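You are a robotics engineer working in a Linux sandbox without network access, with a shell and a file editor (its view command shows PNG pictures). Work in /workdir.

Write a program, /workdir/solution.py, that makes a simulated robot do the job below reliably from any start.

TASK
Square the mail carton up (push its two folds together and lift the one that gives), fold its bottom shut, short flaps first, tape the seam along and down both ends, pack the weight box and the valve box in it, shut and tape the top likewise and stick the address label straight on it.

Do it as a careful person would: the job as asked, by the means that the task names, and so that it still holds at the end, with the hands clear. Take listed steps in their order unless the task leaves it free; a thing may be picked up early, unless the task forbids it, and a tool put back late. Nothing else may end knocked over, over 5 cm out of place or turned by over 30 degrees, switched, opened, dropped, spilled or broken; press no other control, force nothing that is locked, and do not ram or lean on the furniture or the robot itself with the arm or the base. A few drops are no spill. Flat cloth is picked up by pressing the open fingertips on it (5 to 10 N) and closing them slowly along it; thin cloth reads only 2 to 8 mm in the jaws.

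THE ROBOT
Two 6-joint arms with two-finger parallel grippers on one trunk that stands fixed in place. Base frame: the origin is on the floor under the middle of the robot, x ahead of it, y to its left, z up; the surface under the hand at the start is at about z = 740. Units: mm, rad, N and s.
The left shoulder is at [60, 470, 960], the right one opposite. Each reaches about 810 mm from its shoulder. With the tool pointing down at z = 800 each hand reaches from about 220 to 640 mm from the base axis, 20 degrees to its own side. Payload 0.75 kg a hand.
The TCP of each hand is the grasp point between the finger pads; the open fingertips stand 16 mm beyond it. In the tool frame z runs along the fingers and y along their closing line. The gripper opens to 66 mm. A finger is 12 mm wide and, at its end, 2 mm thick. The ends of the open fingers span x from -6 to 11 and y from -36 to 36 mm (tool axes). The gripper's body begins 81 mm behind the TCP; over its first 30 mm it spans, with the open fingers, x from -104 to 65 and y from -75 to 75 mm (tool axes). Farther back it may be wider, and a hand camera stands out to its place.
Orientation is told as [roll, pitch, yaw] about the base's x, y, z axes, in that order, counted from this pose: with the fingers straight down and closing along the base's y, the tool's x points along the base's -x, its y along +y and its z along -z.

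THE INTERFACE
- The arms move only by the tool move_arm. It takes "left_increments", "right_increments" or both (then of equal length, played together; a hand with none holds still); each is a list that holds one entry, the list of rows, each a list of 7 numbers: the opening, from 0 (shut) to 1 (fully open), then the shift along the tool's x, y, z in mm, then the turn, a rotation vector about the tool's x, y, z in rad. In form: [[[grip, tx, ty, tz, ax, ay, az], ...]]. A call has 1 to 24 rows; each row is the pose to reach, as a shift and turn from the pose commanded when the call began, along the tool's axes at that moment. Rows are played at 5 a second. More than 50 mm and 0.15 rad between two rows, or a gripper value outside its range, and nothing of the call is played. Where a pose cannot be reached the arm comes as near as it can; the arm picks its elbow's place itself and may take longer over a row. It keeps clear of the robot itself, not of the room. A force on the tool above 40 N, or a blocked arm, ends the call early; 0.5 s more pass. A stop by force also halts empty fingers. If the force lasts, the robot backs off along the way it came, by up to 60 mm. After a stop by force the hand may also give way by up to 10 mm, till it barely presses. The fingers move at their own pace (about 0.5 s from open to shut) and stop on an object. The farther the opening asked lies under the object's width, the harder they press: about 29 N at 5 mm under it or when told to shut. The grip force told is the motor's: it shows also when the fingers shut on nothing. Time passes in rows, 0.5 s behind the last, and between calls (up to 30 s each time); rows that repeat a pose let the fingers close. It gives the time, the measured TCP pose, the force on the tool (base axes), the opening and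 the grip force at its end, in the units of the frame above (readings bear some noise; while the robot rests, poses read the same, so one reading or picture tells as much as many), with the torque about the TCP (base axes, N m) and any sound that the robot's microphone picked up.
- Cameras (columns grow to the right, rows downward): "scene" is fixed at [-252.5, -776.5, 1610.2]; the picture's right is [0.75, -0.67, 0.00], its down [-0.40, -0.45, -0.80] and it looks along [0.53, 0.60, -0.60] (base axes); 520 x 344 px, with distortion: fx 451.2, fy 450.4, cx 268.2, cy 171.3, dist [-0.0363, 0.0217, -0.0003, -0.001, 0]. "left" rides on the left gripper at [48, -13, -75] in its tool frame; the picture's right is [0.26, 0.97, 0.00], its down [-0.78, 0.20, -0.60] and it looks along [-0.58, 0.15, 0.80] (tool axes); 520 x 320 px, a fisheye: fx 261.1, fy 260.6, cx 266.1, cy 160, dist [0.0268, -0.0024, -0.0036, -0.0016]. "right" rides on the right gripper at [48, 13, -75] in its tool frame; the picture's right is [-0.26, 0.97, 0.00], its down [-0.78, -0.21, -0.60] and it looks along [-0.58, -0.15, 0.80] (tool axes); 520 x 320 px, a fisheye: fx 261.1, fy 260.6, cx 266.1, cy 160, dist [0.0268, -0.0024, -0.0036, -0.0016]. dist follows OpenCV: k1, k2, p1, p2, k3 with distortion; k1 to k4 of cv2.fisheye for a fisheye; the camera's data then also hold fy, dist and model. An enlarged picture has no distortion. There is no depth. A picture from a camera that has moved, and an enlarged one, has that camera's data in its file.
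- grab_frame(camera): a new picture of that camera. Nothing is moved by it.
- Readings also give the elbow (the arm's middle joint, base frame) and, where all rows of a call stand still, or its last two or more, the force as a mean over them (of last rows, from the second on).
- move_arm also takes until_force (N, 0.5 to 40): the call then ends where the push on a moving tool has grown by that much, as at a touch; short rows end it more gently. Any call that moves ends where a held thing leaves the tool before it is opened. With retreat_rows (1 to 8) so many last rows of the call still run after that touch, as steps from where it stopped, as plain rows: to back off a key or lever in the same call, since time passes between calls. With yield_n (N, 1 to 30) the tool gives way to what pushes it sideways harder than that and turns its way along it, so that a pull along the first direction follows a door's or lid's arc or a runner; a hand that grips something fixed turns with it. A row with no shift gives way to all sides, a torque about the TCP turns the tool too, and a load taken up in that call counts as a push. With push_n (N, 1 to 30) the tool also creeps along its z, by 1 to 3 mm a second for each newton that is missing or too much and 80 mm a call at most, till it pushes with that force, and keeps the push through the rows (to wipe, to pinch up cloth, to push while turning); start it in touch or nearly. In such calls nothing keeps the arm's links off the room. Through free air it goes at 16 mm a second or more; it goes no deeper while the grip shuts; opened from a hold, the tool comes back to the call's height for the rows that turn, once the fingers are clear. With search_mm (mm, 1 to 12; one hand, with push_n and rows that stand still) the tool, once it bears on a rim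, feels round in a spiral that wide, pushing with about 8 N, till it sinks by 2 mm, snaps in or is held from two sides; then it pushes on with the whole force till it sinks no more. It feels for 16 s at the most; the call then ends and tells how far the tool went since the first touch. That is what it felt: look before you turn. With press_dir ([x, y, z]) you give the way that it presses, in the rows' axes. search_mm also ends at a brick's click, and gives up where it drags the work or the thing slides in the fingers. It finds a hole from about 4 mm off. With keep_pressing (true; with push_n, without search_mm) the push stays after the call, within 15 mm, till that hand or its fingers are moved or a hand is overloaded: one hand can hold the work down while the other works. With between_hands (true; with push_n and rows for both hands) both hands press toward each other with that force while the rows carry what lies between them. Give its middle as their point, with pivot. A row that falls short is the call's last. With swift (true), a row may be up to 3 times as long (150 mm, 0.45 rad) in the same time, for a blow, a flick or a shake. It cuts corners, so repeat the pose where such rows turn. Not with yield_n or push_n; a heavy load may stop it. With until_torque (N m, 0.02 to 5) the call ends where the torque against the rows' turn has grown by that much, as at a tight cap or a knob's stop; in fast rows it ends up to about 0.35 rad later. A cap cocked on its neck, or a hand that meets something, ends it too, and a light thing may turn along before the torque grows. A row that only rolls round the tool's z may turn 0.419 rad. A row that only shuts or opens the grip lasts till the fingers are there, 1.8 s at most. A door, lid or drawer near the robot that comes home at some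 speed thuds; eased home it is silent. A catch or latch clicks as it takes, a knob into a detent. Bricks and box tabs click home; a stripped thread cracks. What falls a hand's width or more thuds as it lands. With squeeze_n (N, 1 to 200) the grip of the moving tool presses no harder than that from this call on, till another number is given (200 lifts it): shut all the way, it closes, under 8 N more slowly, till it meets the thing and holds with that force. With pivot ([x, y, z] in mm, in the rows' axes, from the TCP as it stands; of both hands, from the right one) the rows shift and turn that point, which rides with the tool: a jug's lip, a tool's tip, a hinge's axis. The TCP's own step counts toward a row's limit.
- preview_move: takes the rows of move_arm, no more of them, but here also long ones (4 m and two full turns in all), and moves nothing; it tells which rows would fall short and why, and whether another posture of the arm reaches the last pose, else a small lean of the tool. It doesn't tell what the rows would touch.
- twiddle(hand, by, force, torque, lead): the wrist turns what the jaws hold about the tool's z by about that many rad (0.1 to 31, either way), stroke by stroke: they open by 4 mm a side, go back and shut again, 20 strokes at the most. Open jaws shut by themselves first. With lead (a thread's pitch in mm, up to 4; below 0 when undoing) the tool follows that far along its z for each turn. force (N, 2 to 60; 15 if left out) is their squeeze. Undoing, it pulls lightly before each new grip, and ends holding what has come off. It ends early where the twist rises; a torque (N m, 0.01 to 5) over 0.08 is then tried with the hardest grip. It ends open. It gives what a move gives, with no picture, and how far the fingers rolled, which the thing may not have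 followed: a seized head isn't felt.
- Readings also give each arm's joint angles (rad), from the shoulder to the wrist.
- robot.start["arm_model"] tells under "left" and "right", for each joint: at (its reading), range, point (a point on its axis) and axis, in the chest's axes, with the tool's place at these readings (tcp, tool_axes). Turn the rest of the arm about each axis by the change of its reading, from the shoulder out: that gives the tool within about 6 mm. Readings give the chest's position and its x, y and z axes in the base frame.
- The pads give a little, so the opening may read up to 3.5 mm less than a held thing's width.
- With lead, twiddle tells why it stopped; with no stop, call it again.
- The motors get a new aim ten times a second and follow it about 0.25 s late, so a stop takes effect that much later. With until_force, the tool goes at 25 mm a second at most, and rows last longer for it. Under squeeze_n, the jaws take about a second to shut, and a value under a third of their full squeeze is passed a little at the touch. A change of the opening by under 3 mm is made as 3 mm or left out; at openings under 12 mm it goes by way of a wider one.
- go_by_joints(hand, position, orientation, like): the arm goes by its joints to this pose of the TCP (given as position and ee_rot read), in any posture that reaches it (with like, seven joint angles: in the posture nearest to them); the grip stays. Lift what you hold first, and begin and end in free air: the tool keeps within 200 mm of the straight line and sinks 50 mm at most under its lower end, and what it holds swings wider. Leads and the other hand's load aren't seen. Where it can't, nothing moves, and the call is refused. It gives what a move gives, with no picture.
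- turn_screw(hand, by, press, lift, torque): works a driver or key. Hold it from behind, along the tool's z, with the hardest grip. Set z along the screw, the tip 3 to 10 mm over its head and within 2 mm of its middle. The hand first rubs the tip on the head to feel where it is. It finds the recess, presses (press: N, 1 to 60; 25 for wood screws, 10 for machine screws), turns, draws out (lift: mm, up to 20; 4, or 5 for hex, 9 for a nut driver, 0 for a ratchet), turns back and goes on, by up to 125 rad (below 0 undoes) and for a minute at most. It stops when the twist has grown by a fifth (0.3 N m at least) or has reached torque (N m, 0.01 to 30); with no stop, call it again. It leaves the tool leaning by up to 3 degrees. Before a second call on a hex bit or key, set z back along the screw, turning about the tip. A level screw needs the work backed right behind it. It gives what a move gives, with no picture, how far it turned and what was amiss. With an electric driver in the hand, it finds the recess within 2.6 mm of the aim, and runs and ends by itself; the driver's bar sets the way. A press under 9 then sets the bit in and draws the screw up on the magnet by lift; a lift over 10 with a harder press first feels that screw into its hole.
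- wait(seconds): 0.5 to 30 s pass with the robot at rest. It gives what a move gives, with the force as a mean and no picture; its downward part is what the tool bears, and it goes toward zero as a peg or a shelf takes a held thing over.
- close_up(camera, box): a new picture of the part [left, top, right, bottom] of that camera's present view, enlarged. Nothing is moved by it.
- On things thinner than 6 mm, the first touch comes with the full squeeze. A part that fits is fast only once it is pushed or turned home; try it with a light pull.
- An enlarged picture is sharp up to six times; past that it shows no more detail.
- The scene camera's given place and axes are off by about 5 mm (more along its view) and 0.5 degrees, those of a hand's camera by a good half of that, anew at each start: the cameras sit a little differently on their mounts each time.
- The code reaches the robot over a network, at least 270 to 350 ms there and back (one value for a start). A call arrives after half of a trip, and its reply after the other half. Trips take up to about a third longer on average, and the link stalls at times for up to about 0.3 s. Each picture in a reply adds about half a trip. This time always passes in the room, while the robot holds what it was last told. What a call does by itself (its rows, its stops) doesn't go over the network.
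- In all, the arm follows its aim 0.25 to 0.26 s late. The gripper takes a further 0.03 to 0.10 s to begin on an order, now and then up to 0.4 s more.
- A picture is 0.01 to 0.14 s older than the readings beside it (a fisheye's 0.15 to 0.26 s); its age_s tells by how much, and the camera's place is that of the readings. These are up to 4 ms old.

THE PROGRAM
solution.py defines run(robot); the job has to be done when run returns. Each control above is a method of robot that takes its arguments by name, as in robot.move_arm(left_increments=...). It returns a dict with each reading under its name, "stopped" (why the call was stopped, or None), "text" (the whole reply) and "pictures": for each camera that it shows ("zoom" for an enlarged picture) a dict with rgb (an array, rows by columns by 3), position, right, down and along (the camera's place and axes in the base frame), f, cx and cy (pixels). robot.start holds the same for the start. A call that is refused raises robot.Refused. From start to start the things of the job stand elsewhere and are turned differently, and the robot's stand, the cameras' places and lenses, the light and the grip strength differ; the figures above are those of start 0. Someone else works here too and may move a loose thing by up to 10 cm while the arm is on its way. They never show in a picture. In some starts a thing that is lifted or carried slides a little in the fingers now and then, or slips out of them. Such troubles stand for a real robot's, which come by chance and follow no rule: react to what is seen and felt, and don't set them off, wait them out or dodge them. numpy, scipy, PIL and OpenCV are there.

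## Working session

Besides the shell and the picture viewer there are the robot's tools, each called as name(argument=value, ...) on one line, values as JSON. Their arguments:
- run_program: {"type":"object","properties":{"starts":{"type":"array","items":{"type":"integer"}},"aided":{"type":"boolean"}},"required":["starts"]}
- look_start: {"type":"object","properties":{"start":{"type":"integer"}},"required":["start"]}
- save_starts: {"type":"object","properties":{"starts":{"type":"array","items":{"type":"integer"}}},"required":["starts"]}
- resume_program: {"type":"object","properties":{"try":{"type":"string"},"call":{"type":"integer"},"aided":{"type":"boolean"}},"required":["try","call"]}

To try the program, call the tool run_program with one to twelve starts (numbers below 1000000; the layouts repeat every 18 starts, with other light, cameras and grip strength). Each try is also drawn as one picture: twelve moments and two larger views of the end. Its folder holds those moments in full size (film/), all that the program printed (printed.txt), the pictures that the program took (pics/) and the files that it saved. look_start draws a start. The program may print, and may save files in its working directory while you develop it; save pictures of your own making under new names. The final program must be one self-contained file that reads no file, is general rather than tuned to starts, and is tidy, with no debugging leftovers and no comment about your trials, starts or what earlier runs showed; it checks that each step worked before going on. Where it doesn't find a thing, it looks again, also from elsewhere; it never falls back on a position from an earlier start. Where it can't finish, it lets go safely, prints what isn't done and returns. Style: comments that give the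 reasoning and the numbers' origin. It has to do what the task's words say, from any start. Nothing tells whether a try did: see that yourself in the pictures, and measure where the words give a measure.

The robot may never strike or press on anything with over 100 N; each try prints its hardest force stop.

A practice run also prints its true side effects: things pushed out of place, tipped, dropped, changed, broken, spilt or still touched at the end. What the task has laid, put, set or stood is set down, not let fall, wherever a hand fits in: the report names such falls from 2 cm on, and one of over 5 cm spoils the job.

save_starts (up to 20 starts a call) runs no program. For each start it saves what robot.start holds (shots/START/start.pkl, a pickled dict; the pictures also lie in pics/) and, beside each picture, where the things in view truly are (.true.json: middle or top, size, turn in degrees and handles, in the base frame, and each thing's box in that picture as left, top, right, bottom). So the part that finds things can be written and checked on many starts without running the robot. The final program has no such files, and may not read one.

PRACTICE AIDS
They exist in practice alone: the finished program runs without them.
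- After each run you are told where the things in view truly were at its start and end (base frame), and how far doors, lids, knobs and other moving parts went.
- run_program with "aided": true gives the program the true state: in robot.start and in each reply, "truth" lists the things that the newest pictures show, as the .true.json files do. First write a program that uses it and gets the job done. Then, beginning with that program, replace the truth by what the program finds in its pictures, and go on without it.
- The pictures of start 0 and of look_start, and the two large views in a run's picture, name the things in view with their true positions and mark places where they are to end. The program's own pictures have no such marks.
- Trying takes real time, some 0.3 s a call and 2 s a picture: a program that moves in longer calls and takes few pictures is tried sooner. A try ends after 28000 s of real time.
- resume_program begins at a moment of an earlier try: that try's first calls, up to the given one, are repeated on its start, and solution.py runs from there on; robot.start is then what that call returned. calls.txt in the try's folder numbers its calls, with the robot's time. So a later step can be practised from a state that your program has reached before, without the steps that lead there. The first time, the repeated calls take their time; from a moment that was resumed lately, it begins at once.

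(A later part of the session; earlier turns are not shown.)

```bash
cd /workdir && cat src/2_see.py src/3_things.py
```

```text
# ---------------------------------------------------------------------------- the vision

class Stand:
    """The scene camera's mount; `cal` holds its turn and shift."""
    SPREAD = np.r_[[0.009] * 3, [6] * 3]

    def __init__(self):
        self.cal = np.zeros(6)

    def place(self, view):
        return view.origin + self.cal[3:], turn(self.cal[:3]) @ view.axes


class View:
    """A picture, sorted into the colours of the things, and the camera that took it."""

    def __init__(self, picture, mount):
        self.mount = mount
        self.origin = np.array(picture['position'])
        self.axes = np.column_stack([picture[k] for k in ('right', 'down', 'along')])
        if isinstance(mount, Arm):
            p, R = mount.told
            self.q, self.origin, self.axes = mount.now, R.T @ (self.origin - p), R.T @ self.axes
        self.focal = vec(picture['f'], picture.get('fy', picture['f']))
        self.middle = vec(picture['cx'], picture['cy'])
        self.fisheye = picture.get('model') == 'fisheye'
        k = np.r_[picture.get('dist', []), np.zeros(5)]
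        self.dist = k[:4] if self.fisheye else k[:2]       # the other terms are under 0.3 px
        # Log colour ratios hardly change with the light. The cast is taken out by the teal table,
        # whose ratios are green/red 0.32 and blue/green -0.025.
        r, g, b = np.log(cv2.GaussianBlur(np.float32(picture['rgb']), (0, 0), 0.7) + 2).transpose(2, 0, 1)
        gr, bg = g - r, b - g
        teal = (gr > 0.19) & (np.abs(bg) < 0.17) & (g > 4.2)
        if teal.sum() > 1500:
            gr = gr - np.clip(np.median(gr[teal]) - 0.32, -0.04, 0.08)
            bg = bg - np.median(bg[teal]) - 0.025
        level = np.median(g[teal]) if teal.any() else 5.0
        self.hue = np.dstack([gr, bg, 0.1 * g])
        lit = g > 3.3
        white = (np.abs(gr) < 0.13) & (np.abs(bg + 0.01) < 0.1) & (g > min(level + 0.08, 5.48))
        self.mask = {'table': lit & (gr > 0.19) & (np.abs(bg + 0.025) < 0.15),
                     'card': lit & (gr < 0.08) & (gr > -0.55) & (bg < -0.17) & (bg > -0.5),
                     'yellow': lit & (gr < 0.15) & (gr > -0.35) & (bg <= -0.5),
                     'blue': lit & (gr > 0.2) & (bg > 0.24),
                     'red': lit & (gr < -0.5) & (bg > -0.3),
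                     'white': filled(cv2.morphologyEx(np.uint8(white), cv2.MORPH_CLOSE, np.ones((3, 3))))}
        self.dark = (np.abs(gr) < 0.19) & (np.abs(bg) < 0.17) & (g < level - 0.3) | ~lit
        self.outlines = {}

    def place(self):
        return self.mount.place(self)

    def stretch(self, r):
        return 1 + sum(k * r ** (2 * i + 2) for i, k in enumerate(self.dist))

    def pixels(self, points):
        """Where points of the base frame show, and whether they are inside the picture."""
        origin, axes = self.place()
        d = (points - origin) @ axes
        off = np.hypot(d[:, 0], d[:, 1]) + 1e-9
        angle = np.minimum(np.arctan2(off, d[:, 2]), 1.3)
        r = angle if self.fisheye else np.tan(np.minimum(angle, 0.9))
        uv = self.middle + self.focal * d[:, :2] * (r * self.stretch(r) / off)[:, None]
        size = vec(*self.hue.shape[1::-1])
        return uv, (angle < 1.15) & ((uv > 1) & (uv < size - 2)).all(1)

    def rays(self, uv):
        """Unit rays of pixels, in the camera's axes."""
        xy = (uv - self.middle) / self.focal
        r = seen = np.linalg.norm(xy, axis=1) + 1e-9
        for _ in range(6):
            r = seen / self.stretch(r)
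        angle = r if self.fisheye else np.arctan(r)
        return np.column_stack([xy * (np.sin(angle) / seen)[:, None], np.cos(angle)])

    def shows(self, mask, points):
        uv, inside = self.pixels(points)
        u, v = np.where(inside[:, None], uv + 0.5, 0).astype(int).T
        return inside & mask[v, u]

    def outline(self, colour):
        """Rays along a colour's border and their outward directions.

        Only borders against what lies behind the thing count, so an arm in front adds no edge.
        """
        if colour not in self.outlines:
            mask = self.mask[colour]
            behind = {'white': ~mask, 'red': ~mask & ~self.dark}.get(colour, self.mask['table'])
            v, u = np.nonzero(mask & (cv2.erode(np.uint8(mask), np.ones((3, 3))) == 0))
            soft = cv2.GaussianBlur(np.float32(mask), (0, 0), 1.5)
            normal = unit(np.column_stack([-g[v, u] for g in np.gradient(soft)[::-1]]) + 1e-9)[::3]
            uv = np.column_stack([u, v])[::3]
            steps = np.arange(-3, 4.6, 0.5)
            line = (uv[:, None] + steps[:, None] * normal[:, None]).transpose(2, 0, 1)[::-1]
            good = (map_coordinates(np.uint8(mask), line[:, :, :3], order=0).all(1)
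                    & map_coordinates(np.uint8(behind), line[:, :, -2:], order=0).all(1))
            uv, normal = uv[good], normal[good]
            hue = np.dstack([map_coordinates(self.hue[..., c], line[:, good], order=1) for c in range(3)])
            hue = hue - hue[:, :1]
            share = np.einsum('nsc,nc->ns', hue, hue[:, -1]) / ((hue[:, -1] ** 2).sum(1)[:, None] + 1e-9)
            # The edge lies where the colour is half way over, to a fraction of a pixel.
            uv = uv + normal * (steps[-1] + 0.25 - 0.5 * np.clip(2 * share - 0.5, 0, 1).sum(1))[:, None]
            along = self.rays(uv + normal[:, ::-1] * (-1, 1)) - self.rays(uv)
            self.outlines[colour] = self.rays(uv), unit(np.cross(along, self.rays(uv)))
        return self.outlines[colour]


def filled(mask):
    outer = cv2.findContours(mask, cv2.RETR_EXTERNAL, cv2.CHAIN_APPROX_SIMPLE)[0]
    return cv2.drawContours(np.zeros_like(mask), outer, -1, 1, -1) > 0


# A shape is a union of blocks: arrays of their middles, axes and half sizes.
Shape = namedtuple('Shape', 'middle axes half colour')
CORNERS = np.array([(x, y, z) for x in (-1, 1) for y in (-1, 1) for z in (-1, 1)], float)
EDGE_MIDDLES = np.array([np.roll((0, a, b), k) for k in range(3) for a in (-1, 1) for b in (-1, 1)], float)


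def shape(blocks, p, R, colour=None):
    """Blocks given as (middle, axes, half sizes) in a thing's own frame, put at its pose."""
    middle, axes, half = (np.array(part, float) for part in zip(*blocks))
    return moved(Shape(middle, axes, half, colour), p, R)


def joined(*bodies):
    return Shape(*(np.concatenate([body[k] for body in bodies]) for k in range(3)), bodies[0].colour)


def moved(body, p, R):
    return body._replace(middle=p + body.middle @ R.T, axes=R @ body.axes)


def corners(body):
    return body.middle[:, None] + np.einsum('nij,nkj->nki', body.axes, CORNERS * body.half[:, None])


def cloud(body):
    """Points on the faces of a shape's blocks, 20 mm apart at most."""
    points = []
    for middle, axes, half in zip(*body[:3]):
        grid = np.stack(np.meshgrid(*[np.linspace(-1, 1, 2 + int(h / 10)) for h in half]), -1).reshape(-1, 3)
        points.append(middle + (grid[np.abs(grid).max(1) == 1] * half) @ axes.T)
    return np.vstack(points)


def distance(points, body):
    """From the nearest of the points to the shape; negative inside it."""
    d = np.abs((points - body.middle[:, None]) @ body.axes) - body.half[:, None]
    return (np.linalg.norm(np.maximum(d, 0), axis=2) + np.minimum(d.max(2), 0)).min()


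def edge_planes(body, eye, block, point, along):
    """Rays from the eye to points on the blocks' edges, and the planes through eye and edge."""
    ray = body.middle[block] + np.einsum('nij,nj->ni', body.axes[block], point * body.half[block]) - eye
    return unit(ray), unit(np.cross(ray, np.einsum('nij,nj->ni', body.axes[block], along)))


def silhouette(body, eye):
    """Points every 6 mm on those edges that bound the shape as seen from the eye."""
    local = np.einsum('nji,nj->ni', body.axes, eye - body.middle)
    facing = (local[:, None] * EDGE_MIDDLES > body.half[:, None]).sum(2)
    block, edge = np.nonzero(facing == 1)
    along = 1 - np.abs(EDGE_MIDDLES[edge])
    count = 1 + ((along * body.half[block]).sum(1) / 3).astype(int)
    t = np.concatenate([(2 * np.arange(n) + 1) / n - 1 for n in count])
    block, edge, along = (np.repeat(a, count, 0) for a in (block, edge, along))
    point = EDGE_MIDDLES[edge] + t[:, None] * along
    ray, normal = edge_planes(body, eye, block, point, along)
    outward = np.sign(np.einsum('ni,ni->n', normal, eye - body.middle[block]))[:, None]
    # A ray 2.5 mm beside a true outline point misses every block.
    beside = ray + normal * outward * 2.5 / np.linalg.norm(local, axis=1).mean()
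    slope = 1 / (np.einsum('bji,nj->nbi', body.axes, beside) + 1e-12)
    near, reach = -local * slope, body.half * np.abs(slope)
    free = ((near - reach).max(2) > (near + reach).min(2)).all(1)
    return block[free], point[free], (along * outward)[free]


Fit = namedtuple('Fit', 'x sigma points wrong')
PIXEL = 260       # errors are counted in pixels of a hand camera


def fit(views, model, prior, spread, start=None, gates=(12, 8, 5, 3, 3)):
    """Fits model(x), a list of shapes, to the outlines of their colours in all views.

    Each outline point is paired with the nearest silhouette point that faces the same way, within
    a gate that narrows. Gives x, its standard errors, the number of points that agree and the
    share of the shapes through which the table shows, which is near 0 if the fit is right.
    """
    x = np.array(prior if start is None else start, float)
    for gate in gates:
        pairs = []
        for (n, body), view in product(enumerate(model(x)), views):
            rays, normals = view.outline(body.colour)
            eye, axes = view.place()
            edges = silhouette(body, eye)
            if len(rays) and len(edges[0]):
                ray, normal = (a @ axes for a in edge_planes(body, eye, *edges))
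                scale = PIXEL if view.fisheye else 2 * PIXEL      # the scene camera is farther off
                far, k = cKDTree(np.hstack([ray * scale, normal * gate])).query(
                    np.hstack([rays * scale, normals * gate]))
                near = (far < gate + 3) & (np.einsum('ni,ni->n', normal[k], normals) > 0.8)
                if near.any():
                    pairs.append((n, view, rays[near] * scale, [e[k[near]] for e in edges]))

        def errors(x):
            bodies, places = model(x), {view: view.place() for view in views}
            return np.concatenate([[]] + [
                np.einsum('ni,ni->n', edge_planes(bodies[n], places[view][0], *edges)[1] @ places[view][1], rays)
                for n, view, rays, edges in pairs])

        error = errors(x)
        slopes = np.column_stack([(errors(x + d) - error) * 1e3 for d in np.diag(spread) / 1e3])
        # The points of one outline share their errors, so an outline counts for 40 of them at most.
        trust = np.concatenate([[]] + [np.full(len(pair[2]), 40 / (40 + len(pair[2]))) for pair in pairs])
        change = np.zeros(len(x))
        for _ in range(4):
            weight = trust / (1 + ((error + slopes @ change) * 3 / gate) ** 2) * min(1, 6 / gate) ** 2
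            normal_matrix = slopes.T @ (slopes * weight[:, None]) + np.eye(len(x))
            change = -np.linalg.solve(normal_matrix, slopes.T @ (weight * error) + (x - prior) / spread)
        x = x + change * spread
    table = own = 0.1
    for body, view in product(model(x), views):
        inner = (body.middle[:, None] + 0.75 * (corners(body) - body.middle[:, None])).reshape(-1, 3)
        table += view.shows(view.mask['table'], inner).sum()
        own += view.shows(view.mask[body.colour], inner).sum()
    return Fit(x, np.sqrt(np.diag(np.linalg.inv(normal_matrix))) * spread,
               int((np.abs(error + slopes @ change) < 1.5).sum()), table / (table + own))


CELL = 4          # mm a cell in plans of the table, which cover all that the arms reach
PLAN = np.dstack(np.meshgrid(np.arange(120, 860, CELL), np.arange(-900, 800, CELL), indexing='ij'))


def votes(views, colour, z):
    """For each cell of the plan, in how many views its point at height z has the colour."""
    points = np.column_stack([PLAN.reshape(-1, 2), np.full(PLAN.size // 2, z)])
    return sum(np.float32(v.shows(v.mask[colour], points)) for v in views).reshape(PLAN.shape[:2])


def footprint(body, origin, size):
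    """The cells that a shape covers, in a plan whose first cell lies at the origin."""
    plan = np.zeros(size, np.uint8)
    for block in corners(body):
        cv2.fillConvexPoly(plan, cv2.convexHull(np.int32((block[:, 1::-1] - origin[::-1]) / CELL + 0.5)), 1)
    return filled(plan)


def search(views, model, yaws, zone):
    """Rough x, y and yaw of a thing: where, in the zone, its footprint best covers its colour."""
    body = model(vec(0, 0, 0))
    points = corners(body).reshape(-1, 3)
    z = (points[:, 2].min() + points[:, 2].max()) / 2
    own, table = votes(views, body.colour, z), votes(views, 'table', z)
    evidence = (own - table) / (own + table + 0.5)
    n = int(np.linalg.norm(points[:, :2], axis=1).max() / CELL) + 6
    best = []
    for yaw in yaws:
        inside = footprint(model(vec(0, 0, yaw)), vec(-n, -n) * CELL, (2 * n + 1,) * 2)
        ring = (cv2.dilate(np.uint8(inside), np.ones((9, 9))) > 0) & ~inside
        score = cv2.filter2D(evidence, -1, np.float32(inside / inside.sum() - 0.4 * ring / ring.sum()),
                             borderType=cv2.BORDER_CONSTANT)
        score[~zone] = -9
        best.append((score.max(), *PLAN.reshape(-1, 2)[score.argmax()], yaw))
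    return vec(*max(best)[1:])


def around(p, radius):
    return np.linalg.norm(PLAN - p[:2], axis=2) < radius


def depth(mask):
    """For each cell of the plan, how far inside the mask it lies; negative outside it."""
    inside, outside = (cv2.distanceTransform(np.uint8(m), cv2.DIST_L2, 5) for m in (mask, ~mask))
    return (inside - outside) * CELL


def on_plan(plan, points):
    cells = np.clip((points[:, :2] - PLAN[0, 0]) / CELL + 0.5, 0, vec(*plan.shape) - 1).astype(int)
    return plan[cells[:, 0], cells[:, 1]]


# ---------------------------------------------------------------------------- the things
# All sizes are measured on the things. A pose x begins with x, y and yaw on the table.

EYE = np.eye(3)
CARD = 3.5                    # thickness of the card
WIDE, LONG = 85, 120          # half the carton between its creases, across and along the seam
DEEP = {'long': 51, 'short': 47}      # from its middle to the creases of the flaps
FLAP = 86
FACE = DEEP['long'] + CARD / 2        # from its middle to a shut face
END = LONG + CARD                     # ... to the outside of an end wall
RIM = DEEP['long'] + FLAP             # ... and to the edge of an open flap
BOTTOM_UP, UPRIGHT = TABLE + RIM - 1, TABLE + FACE     # heights of its middle


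def carton_blocks(shear, upper=(0, 0, 0), lower=(0, 0, 0)):
    """The carton with z along its tube and y along the seam; shear 0 is square, -pi/2 flat.

    upper and lower give how far the short flaps, the long flap at +x and that at -x are folded in.
    """
    across = vec(np.cos(shear), np.sin(shear), 0)
    blocks = []
    for s in (1, -1):
        walls = (('long', s * WIDE * across, rz((1 - s) * np.pi / 2), LONG - 0.4, 1 + (s < 0)),
                 ('short', vec(0, s * LONG, 0), rz(shear + s * np.pi / 2), WIDE - 2.4, 0))
        for kind, inner, R, half, k in walls:         # R's x is the wall's outward normal
            middle = inner + R[:, 0] * CARD / 2
            blocks.append((middle, R, (CARD / 2, half + 1, DEEP[kind])))
            for end, folds in ((1, upper), (-1, lower)):
                F = R @ ry(-end * folds[k])
                blocks.append((middle + end * (DEEP[kind] * UP + FLAP / 2 * F[:, 2]), F,
                               (CARD / 2, half - 1, FLAP / 2)))
    return blocks


def lying_middle(x):
    """Middle and axes of the carton as it lies on its front wall, bottom towards the robot.

    x holds the pose of the front wall and the angle by which the carton is open.
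    """
    R = rz(x[2]) @ ry(-np.pi / 2)
    return vec(x[0], x[1], TABLE) + R @ vec(CARD + WIDE * np.sin(x[3]), -WIDE * np.cos(x[3]), 0), R


def lying(x):
    return shape(carton_blocks(x[3] - np.pi / 2), *lying_middle(x), 'card')


def flat(x):
    return lying((*x[:3], 0.035))        # the folds keep it 2 degrees open


def standing(x, height):
    """The carton on end; x goes on with its shear and the folds of its upper flaps."""
    lower = (np.pi / 2,) * 3 if height == UPRIGHT else (0, 0, 0)
    return shape(carton_blocks(x[3], x[4:7], lower), vec(x[0], x[1], height), rz(x[2]), 'card')


def solid(body, yaw):
    """One block round the whole shape."""
    points = corners(body).reshape(-1, 3) @ rz(yaw)
    low, high = points.min(0), points.max(0)
    return shape([((low + high) / 2, EYE, (high - low) / 2)], ZERO, rz(yaw))


BOXES = {'weight box': ('blue', vec(120, 55, 36)), 'valve box': ('yellow', vec(110, 52, 40))}


def box(name, x, base=TABLE, less=0):
    colour, size = BOXES[name]
    return shape([((size - less)[2] / 2 * UP, EYE, (size - less) / 2)], vec(x[0], x[1], base), rz(x[2]), colour)


def box_seen(name, x, base=TABLE):
    return box(name, x, base, vec(0.7, 0.7, 3.3))      # its colour ends short of its edges


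LABEL_Z = TABLE + 75          # height of the label on its feeder
LABEL_HALF = vec(57, 38, 0.3)


def label(x, z=LABEL_Z):
    """The label, whose white blooms by 1 mm; its x points from the free end into the feeder."""
    return shape([(ZERO, EYE, LABEL_HALF + (1, 1, 0))], vec(x[0], x[1], z - 1), rz(x[2]), 'white')


def feeder(x):
    """The feeder and the label's free end, which is rigid and must not be pressed on."""
    return shape([((26, 0, -37.5), EYE, (59, 60, 37.5)), (ZERO, EYE, LABEL_HALF + 4 * UP)],
                 vec(x[0], x[1], LABEL_Z), rz(x[2]))


# The tape gun's frame: x towards its nose, z along the roller's axis, up as it lies.
GUN_Z = TABLE + 29
ROLLER = vec(141, -50.5, 0)           # the roller's middle
ROLLER_R = 12
HANDLE = ((-88, -17, 0), EYE, (62.5, 10, 13.5))
HUB = [((36, 10.5, 25), rz(a), (36, 7.2, 0.5)) for a in np.arange(8) * np.pi / 8]      # a disc
GUN_RED = shape([HANDLE] + HUB, ZERO, EYE, 'red')
GUN_BULK = shape([HANDLE, ((120, -38, 0), EYE, (33, 25, 29))]
                 + [((37, 10, 0), rz(a), (53, 22, 29)) for a in np.arange(4) * np.pi / 4], ZERO, EYE)


def gun(x, part=GUN_RED):
    return moved(part, vec(x[0], x[1], GUN_Z), rz(x[2]))


PLATFORM = shape([((0, 0, 805), EYE, (181, 700, 34))], ZERO, EYE)      # the robot's own, with its margin


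@lru_cache(None)
def hand(name, grip):
    """A gripper in its tool frame: rail, housing, camera, wrist and the tapering fingers."""
    jaw, lens = 33 * grip, -13 * SIDE[name]
    spans = [((-25, -75, -111), (25, 75, -81)), ((-104, -22, -135), (-25, 22, -85)),
             ((25, lens - 9, -100), (62, lens + 9, -66)), ((-32, -32, -230), (32, 32, -111))]
    for tip, root, half, thick in ((16, 0, 7, 5), (0, -15, 9, 10), (-15, -32, 12, 17), (-32, -50, 15, 24),
                                   (-50, -81, 20, 38)):
        spans += [((-half, jaw, root), (half, jaw + thick, tip)), ((-half, -jaw - thick, root), (half, -jaw, tip))]
    body = shape([(np.add(a, b) / 2, EYE, np.subtract(b, a) / 2) for a, b in spans], ZERO, EYE)
    return body, cloud(body)
```

```bash
cd /workdir && cat src/4_paths.py src/5_job.py
```

```text
# ---------------------------------------------------------------------------- the paths
# A path is a dict of legs, in order; a leg gives each hand that takes part a list of aims.
# Angles of the carton and its flaps are in degrees.

class Place:
    """An upright frame at a pose x on the table and at a height."""

    def __init__(self, x, z):
        self.p, self.R, self.yaw = vec(x[0], x[1], z), rz(x[2]), x[2]

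    def at(self, *point):
        return self.p + self.R @ point

    def local(self, p):
        return self.R.T @ (p - self.p)

    def aim(self, point, R, grip, push=ZERO, tip=TIP):
        """The aim that brings `tip`, a point of the hand, to a point; all given in this frame."""
        return Aim(self.at(*(point - R @ tip)), self.R @ R, grip, self.R @ push)


def side_on(side, lean):
    """Fingers down and closing along x, the hand leaning out along y, its housing turned in."""
    return rx(-side * lean) @ rz(-side * np.pi / 2) @ DOWN


def both(aim, *rows, **options):
    """A leg in which each hand does the same on its own side."""
    return {name: [aim(side, *row, **options) for row in rows] for name, side in SIDE.items()}


FOLD_TIPS = {'left': vec(-6, 0, 16), 'right': vec(2, -33, 16)}     # fingertip edges in the folds


def squaring(x, shift, lean, height=13):
    """Opens the flat carton and overbends it, so that it springs back to square.

    The card's hinges lie at its inner faces, so each fold ends in a notch. A fingertip sits in
    each, the right one `height` over the table, and they press with about 20 N by an overlap
    of 14 mm each. The right fold is the one that gives: it is lifted along its arc round the
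    front wall, which the left hand lets slide to the right by `shift`, away from the feeder.
    """
    c = Place(x, TABLE)
    fold = 116 - shift

    def left(y, z, lean=lean):
        return c.aim(vec(0, y, z), side_on(1, lean), 0.6, tip=FOLD_TIPS['left'])

    def right(y, z):
        return c.aim(vec(0, y, z), rx(0.3) @ DOWN, 1, tip=FOLD_TIPS['right'])

    def notch(angle, press, fold=fold):
        a, radius = np.radians(angle), 168 - press
        return right(fold - 237.5 - radius * np.cos(a), max(height, 6 + radius * np.sin(a)))

    def opening(*angles):
        leg = {'left': [], 'right': []}
        for angle in angles:
            part = np.clip((angle - 20) / 70, 0, 1)
            overlap = np.interp(angle, (8, 30, 60, 90), (14, 10, 5, 2))
            slant = lean + (0.85 - lean) * part           # keeps the housing off the rising wall
            y = 116 - shift * part
            leg['left'].append(left(y - overlap, max(2, 12 * np.sin(slant) - 0.5), slant))
            leg['right'].append(notch(angle, np.interp(angle, (20, 40, 90), (0, 6, 10)), y + overlap))
        return leg

    return {'above': {'left': [left(132, 130)], 'right': [right(-302, 130)]},
            'near': {'left': [left(132, 18)], 'right': [right(-302, 18)]},
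            'low': {'left': [left(128, 2)], 'right': [right(-297, height)]},
            'press': opening(0),
            'lift': opening(8, 16, 23),
            'open': opening(30, 40, 50, 60, 70, 80, 90),
            'pin': {'right': [notch(95, 14, fold + 2)]},
            'leave': {'left': [left(fold + 40, 14, 0.85), left(fold + 50, 100, 0.7), left(fold + 230, 230, 0.5)]},
            'over': {'right': [notch(a, np.interp(a, (105, 134), (12, 4))) for a in (100, 106, 113, 120, 127, 134)]},
            'back': {'right': [notch(a, 3) for a in (130, 120, 110, 100, 90)]},
            'off': {'right': [notch(90, -12, fold - 8), notch(90, -70, fold - 50)]}}


def clamp(p, R, gap, rolls, force=0, tilt=0):
    """Both hands' fingertips flat on the end walls of a carton with axes R, in line with p.

    Fingertips slip on card unless they lie flat, or tilt by 0.3 at most towards their camera.
    """
    leg = {}
    for (name, side), roll in zip(SIDE.items(), rolls):
        hand_axes = R @ ry(roll - np.pi / 2) @ rx(side * np.pi / 2) @ ry(-tilt)
        tip = TIP + (6 * min(1, 8 * tilt), 0, 0)
        leg[name] = [Aim(p + R[:, 1] * side * (END + gap) - hand_axes @ tip, hand_axes, 0.9, -side * force * R[:, 1])]
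    return leg


def chained(*legs):
    return {name: [aim for leg in legs for aim in leg[name]] for name in legs[0]}


CLAMP = 8         # N; 7 N on flat fingertips lift the empty carton


def standing_up(x, goal):
    """Takes the lying carton between the hands and stands it, bottom up, at the goal."""
    start, end = lying_middle(x)[0], vec(goal[0], goal[1], BOTTOM_UP)

    def at(t, up=0, gap=0, force=CLAMP):
        R = rz(x[2] + (goal[2] - x[2]) * t) @ ry((t - 1) * np.pi / 2)
        return clamp(start + (end - start) * t + up * UP + R @ (24, 0, 8), R, gap, (-np.pi / 2,) * 2, force)

    return {'above': at(0, 110, 24, 0),
            'near': at(0, 0, 14, 0),
            'press': chained(at(0, force=0), at(0)),
            'lift': at(0, 30),
            'turn': chained(*[at(t, 30 + 25 * np.sin(np.pi * t)) for t in np.arange(1, 13) / 12]),
            'down': at(1),
            'off': chained(at(1, force=0), at(1, 0, 25, 0), at(1, 60, 60, 0))}


def turning_over(x, goal, roll=-0.5):
    """Turns the carton onto its taped bottom, its open flaps swinging past the robot.

    The wrists roll from housing up to housing down. They hold 30 mm from the middle and tilt up at
    the end, which keeps the housings off the table.
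    """
    hold = 30

    def at(t, up=0, gap=0, force=CLAMP):
        a = np.pi * t
        pose = x[:3] + (goal[:3] - x[:3]) * t
        z = max((RIM - 1 - hold) * np.cos(a), -(FACE + hold) * np.cos(a)) + (WIDE + CARD) * np.sin(a)
        return clamp(vec(pose[0] + 35 * np.sin(a), pose[1], TABLE + z + up), rz(pose[2]) @ ry(a), gap,
                     (np.pi + roll, np.pi), force, np.interp(t, (0.5, 1), (0, 0.27)))

    return {'above': at(0, 30, 36, 0),
            'near': at(0, 0, 14, 0),
            'press': chained(at(0, force=0), at(0)),
            'lift': at(0, 25),
            'turn': chained(*[at(t, 25 + 30 * np.sin(np.pi * t) ** 2) for t in np.arange(1, 21) / 20]),
            'down': at(1),
            'off': chained(at(1, force=0), at(1, 0, 12, 0), at(1, 60, 30, 0))}


def on_flap(kind, angle, radius, off, force):
    """Outward distance and height of a point on a flap's outer face, and of a push on it."""
    a, out = np.radians(angle), CARD + off
    crease = WIDE if kind == 'long' else LONG
    return (crease - radius * np.sin(a) + out * np.cos(a), DEEP[kind] + radius * np.cos(a) + out * np.sin(a),
            -force * np.cos(a), -force * np.sin(a))


def folding_short(carton):
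    """Folds both short flaps at once, so that the pushes cancel and the light carton stays put.

    A flap comes to rest at 0.6 of the angle it was held at, and the long flaps jam on a short
    one that stands under 84 degrees. So they are bent in to 150.
    """
    def aim(side, angle, force=0, off=0, up=0):
        y, z, push_y, push_z = on_flap('short', angle, np.interp(angle, (70, 110, 147), (55, 50, 54)), off, force)
        # Leaning keeps the two housings apart; deep in, the finger has to be steeper than the flap.
        lean = np.interp(angle, (0, 90, 147), (0.75, 0.58, 0.38) if side > 0 else (0.6, 0.5, 0.28))
        return carton.aim(vec(0, side * y, z + up), side_on(side, lean), 0.6, vec(0, side * push_y, push_z))

    return {'above': both(aim, (0,), off=55, up=30),
            'near': both(aim, (0,), off=22),
            'fold': both(aim, (0, 2), *[(a, 4) for a in (20, 45, 70, 90, 110, 130, 147)]),
            'back': both(aim, (130,), (110,), (80,)),
            'off': both(aim, (45,), off=25, up=60)}


def folding_long(carton, start):
    """Folds both long flaps at once from the angle `start`, each with the inner finger of a hand.

    Then the left hand slides over the seam and holds both. It rocks on the way, so that the outer
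    finger passes over the wall's edge and the inner one over the seam.
    """
    def aim(side, angle, radius, y, force=0, off=0, up=0, slide=0, rock=0):
        x, z, push_x, push_z = on_flap('long', angle, radius, off, force)
        z += 4 * np.sin(np.radians(angle)) + 35 * abs(rock)       # the leaning tip's low corner
        lean = np.interp(angle, (30, 90), (1.0, 0.85)) if side > 0 else 0.8      # the left one reaches far
        return carton.aim(vec(side * (x + 35 - slide), y, z + up), ry(rock) @ side_on(side, lean), 1,
                          vec(side * push_x, 0, push_z))

    angles = np.linspace(start, 90, 9)
    return {'above': both(aim, (start, 72, 55), off=22, up=45),
            'near': both(aim, (start, 72, 55), off=22),
            'fold': both(aim, *[(a, np.interp(a, (20, 60), (72, 62)), 55, 5) for a in angles]),
            'apart': {'right': [aim(-1, 90, 62, -15, 6)]},
            'span': {'left': [aim(1, 90, 62, 55, force, slide=slide, rock=rock) for slide, rock, force in (
                (0, -0.08, 5), (15, -0.08, 5), (15, 0.08, 6), (50, 0.08, 6), (58, 0, 8), (58, 0, 15))]},
            'off': {'right': [aim(-1, 90, 62, -25, up=15), aim(-1, 90, 62, -100, up=90)]}}


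def spreading(carton):
    """Bends the long top flaps outwards: a hand with a box needs 3 mm more than lies between them."""
    def aim(side, angle, force=0, off=0, up=0):
        x, z, push_x, push_z = on_flap('long', -angle, 68, -CARD - 3 - off, -force)
        return carton.aim(vec(side * x, 60, z + up), side_on(side, 0.8), 0, vec(side * push_x, 0, push_z))

    return {'above': both(aim, (0,), off=14, up=50),
            'near': both(aim, (0,), off=14),
            'fold': both(aim, *[(a, 3) for a in range(0, 67, 11)]),
            'off': chained(both(aim, (30,), off=10), both(aim, (30,), off=10, up=60))}


def box_aim(name, x, grasp, base, grip):
    """A hand on a box whose bottom is at `base`; grasp is the shift along it and the hand's pitch."""
    return Place(x, base).aim(vec(grasp[0], 0, BOXES[name][1][2] - 3), ry(-grasp[1]) @ DOWN, grip, tip=ZERO)


PACK_GRASP = (0, 0.15)        # pitched, so that the housing clears the spread flap
OVER_FLAPS = UPRIGHT + RIM + 10


def packing(name, x, carton, base):
    """Takes a box from x and sets it down across the carton's middle.

    The boxes are stacked there because the short flaps' edges swing to 34 mm from the middle.
    """
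    inside = (*carton.at(-4, 0, 0)[:2], carton.yaw)
    beside = (*(0.25 * x[:2] + 0.75 * carton.at(0, END + 75, 0)[:2]), carton.yaw)

    def at(x, base, grip=0):
        return box_aim(name, x, PACK_GRASP, base, grip)

    return {'above': {'right': [at(x, TABLE + 60, 1)]},
            'grip': {'right': [at(x, TABLE, 1)]},
            'lift': {'right': [at(x, TABLE + 20)]},
            'carry': {'right': [at(x, TABLE + 60), at(beside, OVER_FLAPS), at(inside, OVER_FLAPS)]},
            'lower': {'right': [at(inside, base + 18)]},
            'down': {'right': [at(inside, base - 1)]},
            'off': {'right': [at(inside, OVER_FLAPS, 1)]}}


# The gun is too heavy to hold level by friction. It is picked with the hand upright and then let
# pivot in the jaws until its handle rests against the housing; GUN_HELD is how it then sits:
# the tilt between hand and gun, and the TCP's x, y and z in the gun's frame.
GUN_PICK = vec(0, -42, -17.6, 2)
GUN_HELD = vec(0.87, -52.8, -17.9, -9.8)


def gun_in_hand(held):
    """The gun's origin and axes in the tool frame."""
    R = (ry(-held[0]) @ rx(np.pi)).T
    return -R @ held[1:4], R


def gun_lifting(x):
    def at(up, grip, tilt=0):
        return {'right': [Place(x, GUN_Z + up).aim(GUN_PICK[1:], ry(-tilt) @ rx(np.pi), grip, tip=ZERO)]}

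    return {'above': at(110, 0.9), 'near': at(35, 0.9), 'grip': at(0, 0.9),
            'lift': chained(at(25, 0), at(60, 0, 0.25), at(100, 0, 0.5), at(150, 0, 0.75))}


def taping(carton, held, first):
    """Rolls tape up the near end wall from height `first`, along the seam and down the far one.

    Tape is laid only while the roller presses with over 5 N and the gun leans with the face it is
    on; the jaws give about 4 mm under that push. The left hand makes way and pins the carton.
    """
    origin, axes = gun_in_hand(held)
    wall, top = END + ROLLER_R - 4, FACE + ROLLER_R

    def roller(y, z, lean, push_y=0, push_z=0):
        R = rx(-lean) @ np.array([[0, 0, -1], [0, -1, 0], [-1, 0, 0]]) @ axes.T
        return carton.aim(vec(0, y, z), R, 0, vec(0, push_y, push_z + 3), origin + axes @ ROLLER)

    def pin(up, force=0):
        return carton.aim(vec(66, 60, FACE + 2 + up), ry(0.55) @ side_on(1, 0.5), 0, -force * UP)

    return {'show': {'right': [roller(-240, 15, 0)]},
            'near': {'right': [roller(-160, first, -0.6)]},
            'touch': {'right': [roller(-wall, first, -0.6), roller(-wall, first, -0.6, 10)]},
            'up': {'right': [roller(-wall, 52, -0.6, 10)]},
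            'corner': {'right': [roller(-wall - 4, 63, -0.6, 6), roller(-133, 74, -0.6, 2), roller(-118, 72, -0.6),
                                 roller(-116, top, -0.5, 0, -9)]},
            'start': {'right': [roller(-40, top, 0, 0, -9)]},
            'pin': {'left': [carton.aim(vec(0, 55, FACE + 30), side_on(1, 0.85), 1), pin(25), pin(0), pin(0, 14)]},
            'along': {'right': [roller(112, top, 0.75, 0, -9)]},
            'over': {'right': [roller(123, top, 0.82, 0, -6), roller(134, 61, 0.88, 0, -2), roller(138, 48, 0.9)]},
            'press': {'right': [roller(wall, 48, 0.9, -10)]},
            'down': {'right': [roller(wall, -5, 0.9, -10)]},
            'cut': {'right': [roller(wall + 4, -5, 0.75, -7), roller(138.5, -5, 0.62, -7), roller(155, 0, 0.6),
                              roller(155, 40, 0.4), roller(150, 110, 0.2)]},
            'off': {'left': [pin(0), pin(60)], 'right': [roller(100, 130, 0), roller(-150, 130, 0)]}}


PINCH = 19        # mm of the label's free end that the jaws take


def label_aim(edge, point, pitch, skew, grip):
    """The left hand with its fingertips at a point in the frame of the label's free edge."""
    return edge.aim(vec(*point), ry(pitch) @ rz(skew) @ rx(-np.pi / 2) @ ry(np.pi / 2), grip)


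def peeling(x, skew):
    """Pinches the label's free end, the hand turned by `skew`, and draws it off back and up."""
    edge = Place((*Place(x, 0).at(-LABEL_HALF[0], 0, 0)[:2], x[2]), LABEL_Z)

    def at(grip, *points):
        return {'left': [label_aim(edge, (a, a * np.tan(skew) * (a < -30), z), 0.3, skew, grip) for a, z in points]}

    return {'above': at(0.4, (-40, 60)), 'near': at(0.4, (-20, 2)), 'grip': at(0.4, (PINCH, -3)),
            'peel': at(0, (16, 5), (10, 15), (0, 30), (-20, 60), (-25, 130))}


def labelling(carton, across, skew):
    """Lays the label lengthwise on the flap at `across`, its drooping far end first.

    The right hand presses that end on, the left one lets go and the right one wipes the rest down.
    """
    far = -57
    edge = Place((*carton.at(across, far, 0)[:2], carton.yaw - np.pi / 2), carton.p[2] + FACE + 7)

    def left(grip, *points):
        return [label_aim(edge, (-y, 0, z), 0.45, skew, grip) for y, z in points]

    def right(y, up, force=0):
        return carton.aim(vec(across, far + y, FACE + up), side_on(-1, 0.5), 0.5, -force * UP)

    return {'above': {'left': left(0, (70, 110))},
            'lay': {'left': left(0, (70, 62), (78, 50), (88, 30), (93, 12))},
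            'come': {'right': [right(19, 80)]},
            'press': {'right': [right(19, 15), right(19, 0), right(19, 0, 8)]},
            'half': {'left': left(0, (93, 3)), 'right': [right(57, 0, 8)]},
            'open': {'left': left(0.2, (93, 8))},
            'out': {'left': left(0.2, (130, 22), (200, 90))},
            'wipe': {'right': [right(104, 0, 8)]},
            'off': {'right': [right(104, 0), right(104, 60), right(-60, 120)]}}


# ---------------------------------------------------------------------------- the planning

REST = {'left': vec(-0.18, -0.28, 1.9, 0, 1.52, -0.18), 'right': vec(-0.32, -0.25, 1.87, 0, 1.52, -0.32)}
AMPLE = 20        # mm of room beyond which one plan is as good as another


def slack(q):
    """Room left in the joints, 100 mm to the rad: to their ends, a straight elbow and a straight wrist."""
    return -99 if q is None else 100 * min(margin(q), q[2] - 0.33, abs(q[4]) - 0.08)


def sampled(aims):
    yield aims[0]
    for a, b in zip(aims, aims[1:]):
        w = turn_of(a.R.T @ b.R)
        n = 1 + int(max(np.linalg.norm(b.p - a.p) / 40, np.linalg.norm(w) / 0.25))
        for t in np.arange(1, n + 1) / n:
            yield Aim(a.p + (b.p - a.p) * t, a.R @ turn(w * t), b.grip)


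def aims_of(path, name):
    return [aim for leg in path.values() for aim in leg.get(name, [])]


def best(options, score):
    """The option that scores highest; score(option, floor) may give up below the floor."""
    top, choice = -np.inf, None
    for option in options:
        value = score(option, top)
        if value > top:
            top, choice = value, option
    return choice, top


class Planner(Rig):
    """Knows what stands on the table and keeps the hands clear of it."""

    def __init__(self, robot):
        super().__init__(robot)
        self.things = {}                                   # name: shape
        self.loads = {}                                    # hand: points of what it holds, tool frame
        self.table = np.zeros(PLAN.shape[:2])              # how far inside the table's edge a cell is
        self.tall = np.full(PLAN.shape[:2], 999.0)         # how far from the leaflet's easel

    def obstacles(self, *but):
        return joined(PLATFORM, *[body for name, body in self.things.items() if name not in but])

    def clearance(self, points, obstacles):
        easel = np.maximum(on_plan(self.tall, points), points[:, 2] - 1005).min()
        return min(easel, distance(points, obstacles))

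    def rehearse(self, name, aims, obstacles=None, load=None, floor=-np.inf):
        """The least room that a hand has along its aims, and the joints it should begin with."""
        arm, poses = self.arms[name], list(sampled(aims))

        def reach(q, floor):
            room = slack(q)
            for pose in poses[1:]:
                if room <= max(floor, -99):
                    break
                before, q = q, arm.joints(pose, q)
                room = min(room, slack(q) if q is not None and np.abs(q - before).max() < 1.5 else -99)
            return min(room, AMPLE)

        first = arm.joints(poses[0])
        if first is None:
            return -99, None
        flipped = arm.joints(poses[0], first * (1, 1, 1, 1, -1, 1) - np.pi * np.sign(first) * (0, 0, 0, 1, 0, 1))
        first, room = best((first, flipped), lambda q, top: reach(q, max(top, floor)))
        for pose in poses if obstacles else ():
            if room <= floor:
                break
            points = hand(name, round(pose.grip, 1))[1]
            if load is not None and pose.grip == 0:
                points = np.vstack([points, load])
            room = min(room, self.clearance(pose.p + points @ pose.R.T, obstacles))
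        return room, first

    def judge(self, paths, obstacles, floor=-np.inf, load=None):
        """The least room on any of the paths; it looks at reach first, which is quicker."""
        room = AMPLE
        for against, path, name in product((None, obstacles), paths, SIDE):
            aims = aims_of(path, name)
            if aims and room > floor:
                room = min(room, self.rehearse(name, aims, against, load, floor)[0])
        return room

    def travel(self, name, goal, grip=None):
        """Swings a hand to an aim or to joint readings by the shortest way that is clear."""
        arm = self.arms[name]
        other = self.right if arm is self.left else self.left
        if isinstance(goal, Aim):
            goal, grip = arm.joints(goal), goal.grip
        check(margin(goal) > 0.02, 'a place is out of reach')
        grip = arm.grip if grip is None else grip
        obstacles = joined(self.obstacles(), moved(hand(other.name, round(other.grip, 1))[0], other.p, other.R))
        points = hand(name, round(max(grip, arm.grip), 1))[1]
        if name in self.loads:
            points = np.vstack([points, self.loads[name]])

        def room(q):
            p, R = arm.pose(q)
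            placed = p + points @ R.T
            return min(self.clearance(placed, obstacles), placed[:, 2].min() - TABLE, 2 * AMPLE)

        def raised(q):
            p, R = arm.pose(q)
            home = unit((arm.shoulder - p) * (1, 1, 0))
            ups = [arm.joints(Aim(p + up * UP + back * home, R), q) for up, back in ((70, 0), (60, 70), (170, 70))]
            return [[]] + [[up] for up in ups if margin(up) > 0.1 and np.abs(up - q).max() < 1.2]

        ends = room(arm.q), room(goal)

        def score(way, floor):
            length = np.abs(np.diff([arm.q, *way], axis=0)).max(1).sum()
            value = -length
            for a, b in zip([arm.q, *way], way):
                n = 2 + int(np.abs((b - a) * (3, 3, 3, 1, 1, 1)).max() / 0.2)
                for q in np.linspace(a, b, n)[1:]:
                    # The room asked for grows with the distance from either end, which may be tight.
                    wanted = min(2 * AMPLE, *[e + 40 * np.abs(q - end).max() for e, end in zip(ends, (arm.q, goal))])
                    value = min(value, room(q) - wanted - length)
                    if value <= floor:
                        return value
            return value

        ways = [a + via + b + [goal] for via in ([], [REST[name]]) for a in raised(arm.q) for b in raised(goal)]
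        self.swing(name, best(ways, score)[0], grip)

    def approach(self, path, *names):
        """Brings the hands to their first aims of a path, in wrist postures that last through it."""
        for name in names or SIDE:
            aims = aims_of(path, name)
            if aims:
                room, q = self.rehearse(name, aims)
                check(room > -6, 'a place is out of reach')
                self.travel(name, q, aims[0].grip)


# ---------------------------------------------------------------------------- the job

# Postures to survey the table from. Two of each arm look along its own side. The others are spread
# so that their pictures of the flat carton fix the arm's offsets to about 1.5 mm at the fingertips.
SURVEY = {
    'left': [(-0.08, -0.03, 1.66, -0.6, 1.52, -1.55), (-0.67, 0.19, 1.37, -0.51, 1.26, -2.08),
             (-0.96, 0.65, 1.15, -0.33, 0.49, -1.96), (-1.3, 0.66, 0.83, 0.32, 1.83, -1.08),
             (-1.46, 0.78, 1.06, 0.94, 1.06, 0.06), (-1.16, -0.15, 2.29, 0.59, 0.54, -0.83),
             (-0.51, 0.43, 1.68, -0.98, 1.27, -0.19), (-0.82, 0.79, 0.95, -0.75, 1.56, 1.01),
             (-0.78, 0.22, 2.02, -1.25, 0.48, 1.38)],
    'right': [(-0.55, -0.79, 2.49, 0.64, 0.98, -2.17), (0.4, 0.35, 1.75, 0.75, 1.72, -1.4),
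              (1.18, 0.47, 1.37, -0.57, 1.35, -0.66), (1.39, -0.2, 2.41, -1.25, 0.89, -1.99),
              (0.78, 0.4, 1.54, -0.43, 1.66, 1.2), (-0.11, 0.12, 2.0, 0.2, 1.52, -0.02),
              (-0.52, -0.52, 2.38, 1.01, 1.27, 0.62), (-0.07, -0.1, 1.74, 0.59, 1.6, 1.42),
              (-0.61, 0.22, 1.33, 0.49, 1.95, 0.99)]}


class Job(Rig):
    def __init__(self, robot):
        super().__init__(robot)
        self.stand = Stand()

    def view(self, camera):
        picture = self.take(self.robot.grab_frame(camera=camera))['pictures'][camera]
        return View(picture, self.arms.get(camera, self.stand))

    def survey(self):
        self.swing(REST)
        views = [self.view('scene')]
        for name, postures in SURVEY.items():
            for q in postures:
                self.swing({name: q})
                views.append(self.view(name))
            self.swing({name: REST[name]})
        views.append(self.view('scene'))

    def steps(self):
        return [('survey', self.survey)]


def run(robot):
    job = Job(robot)
    for name, step in job.steps():
        step()
```

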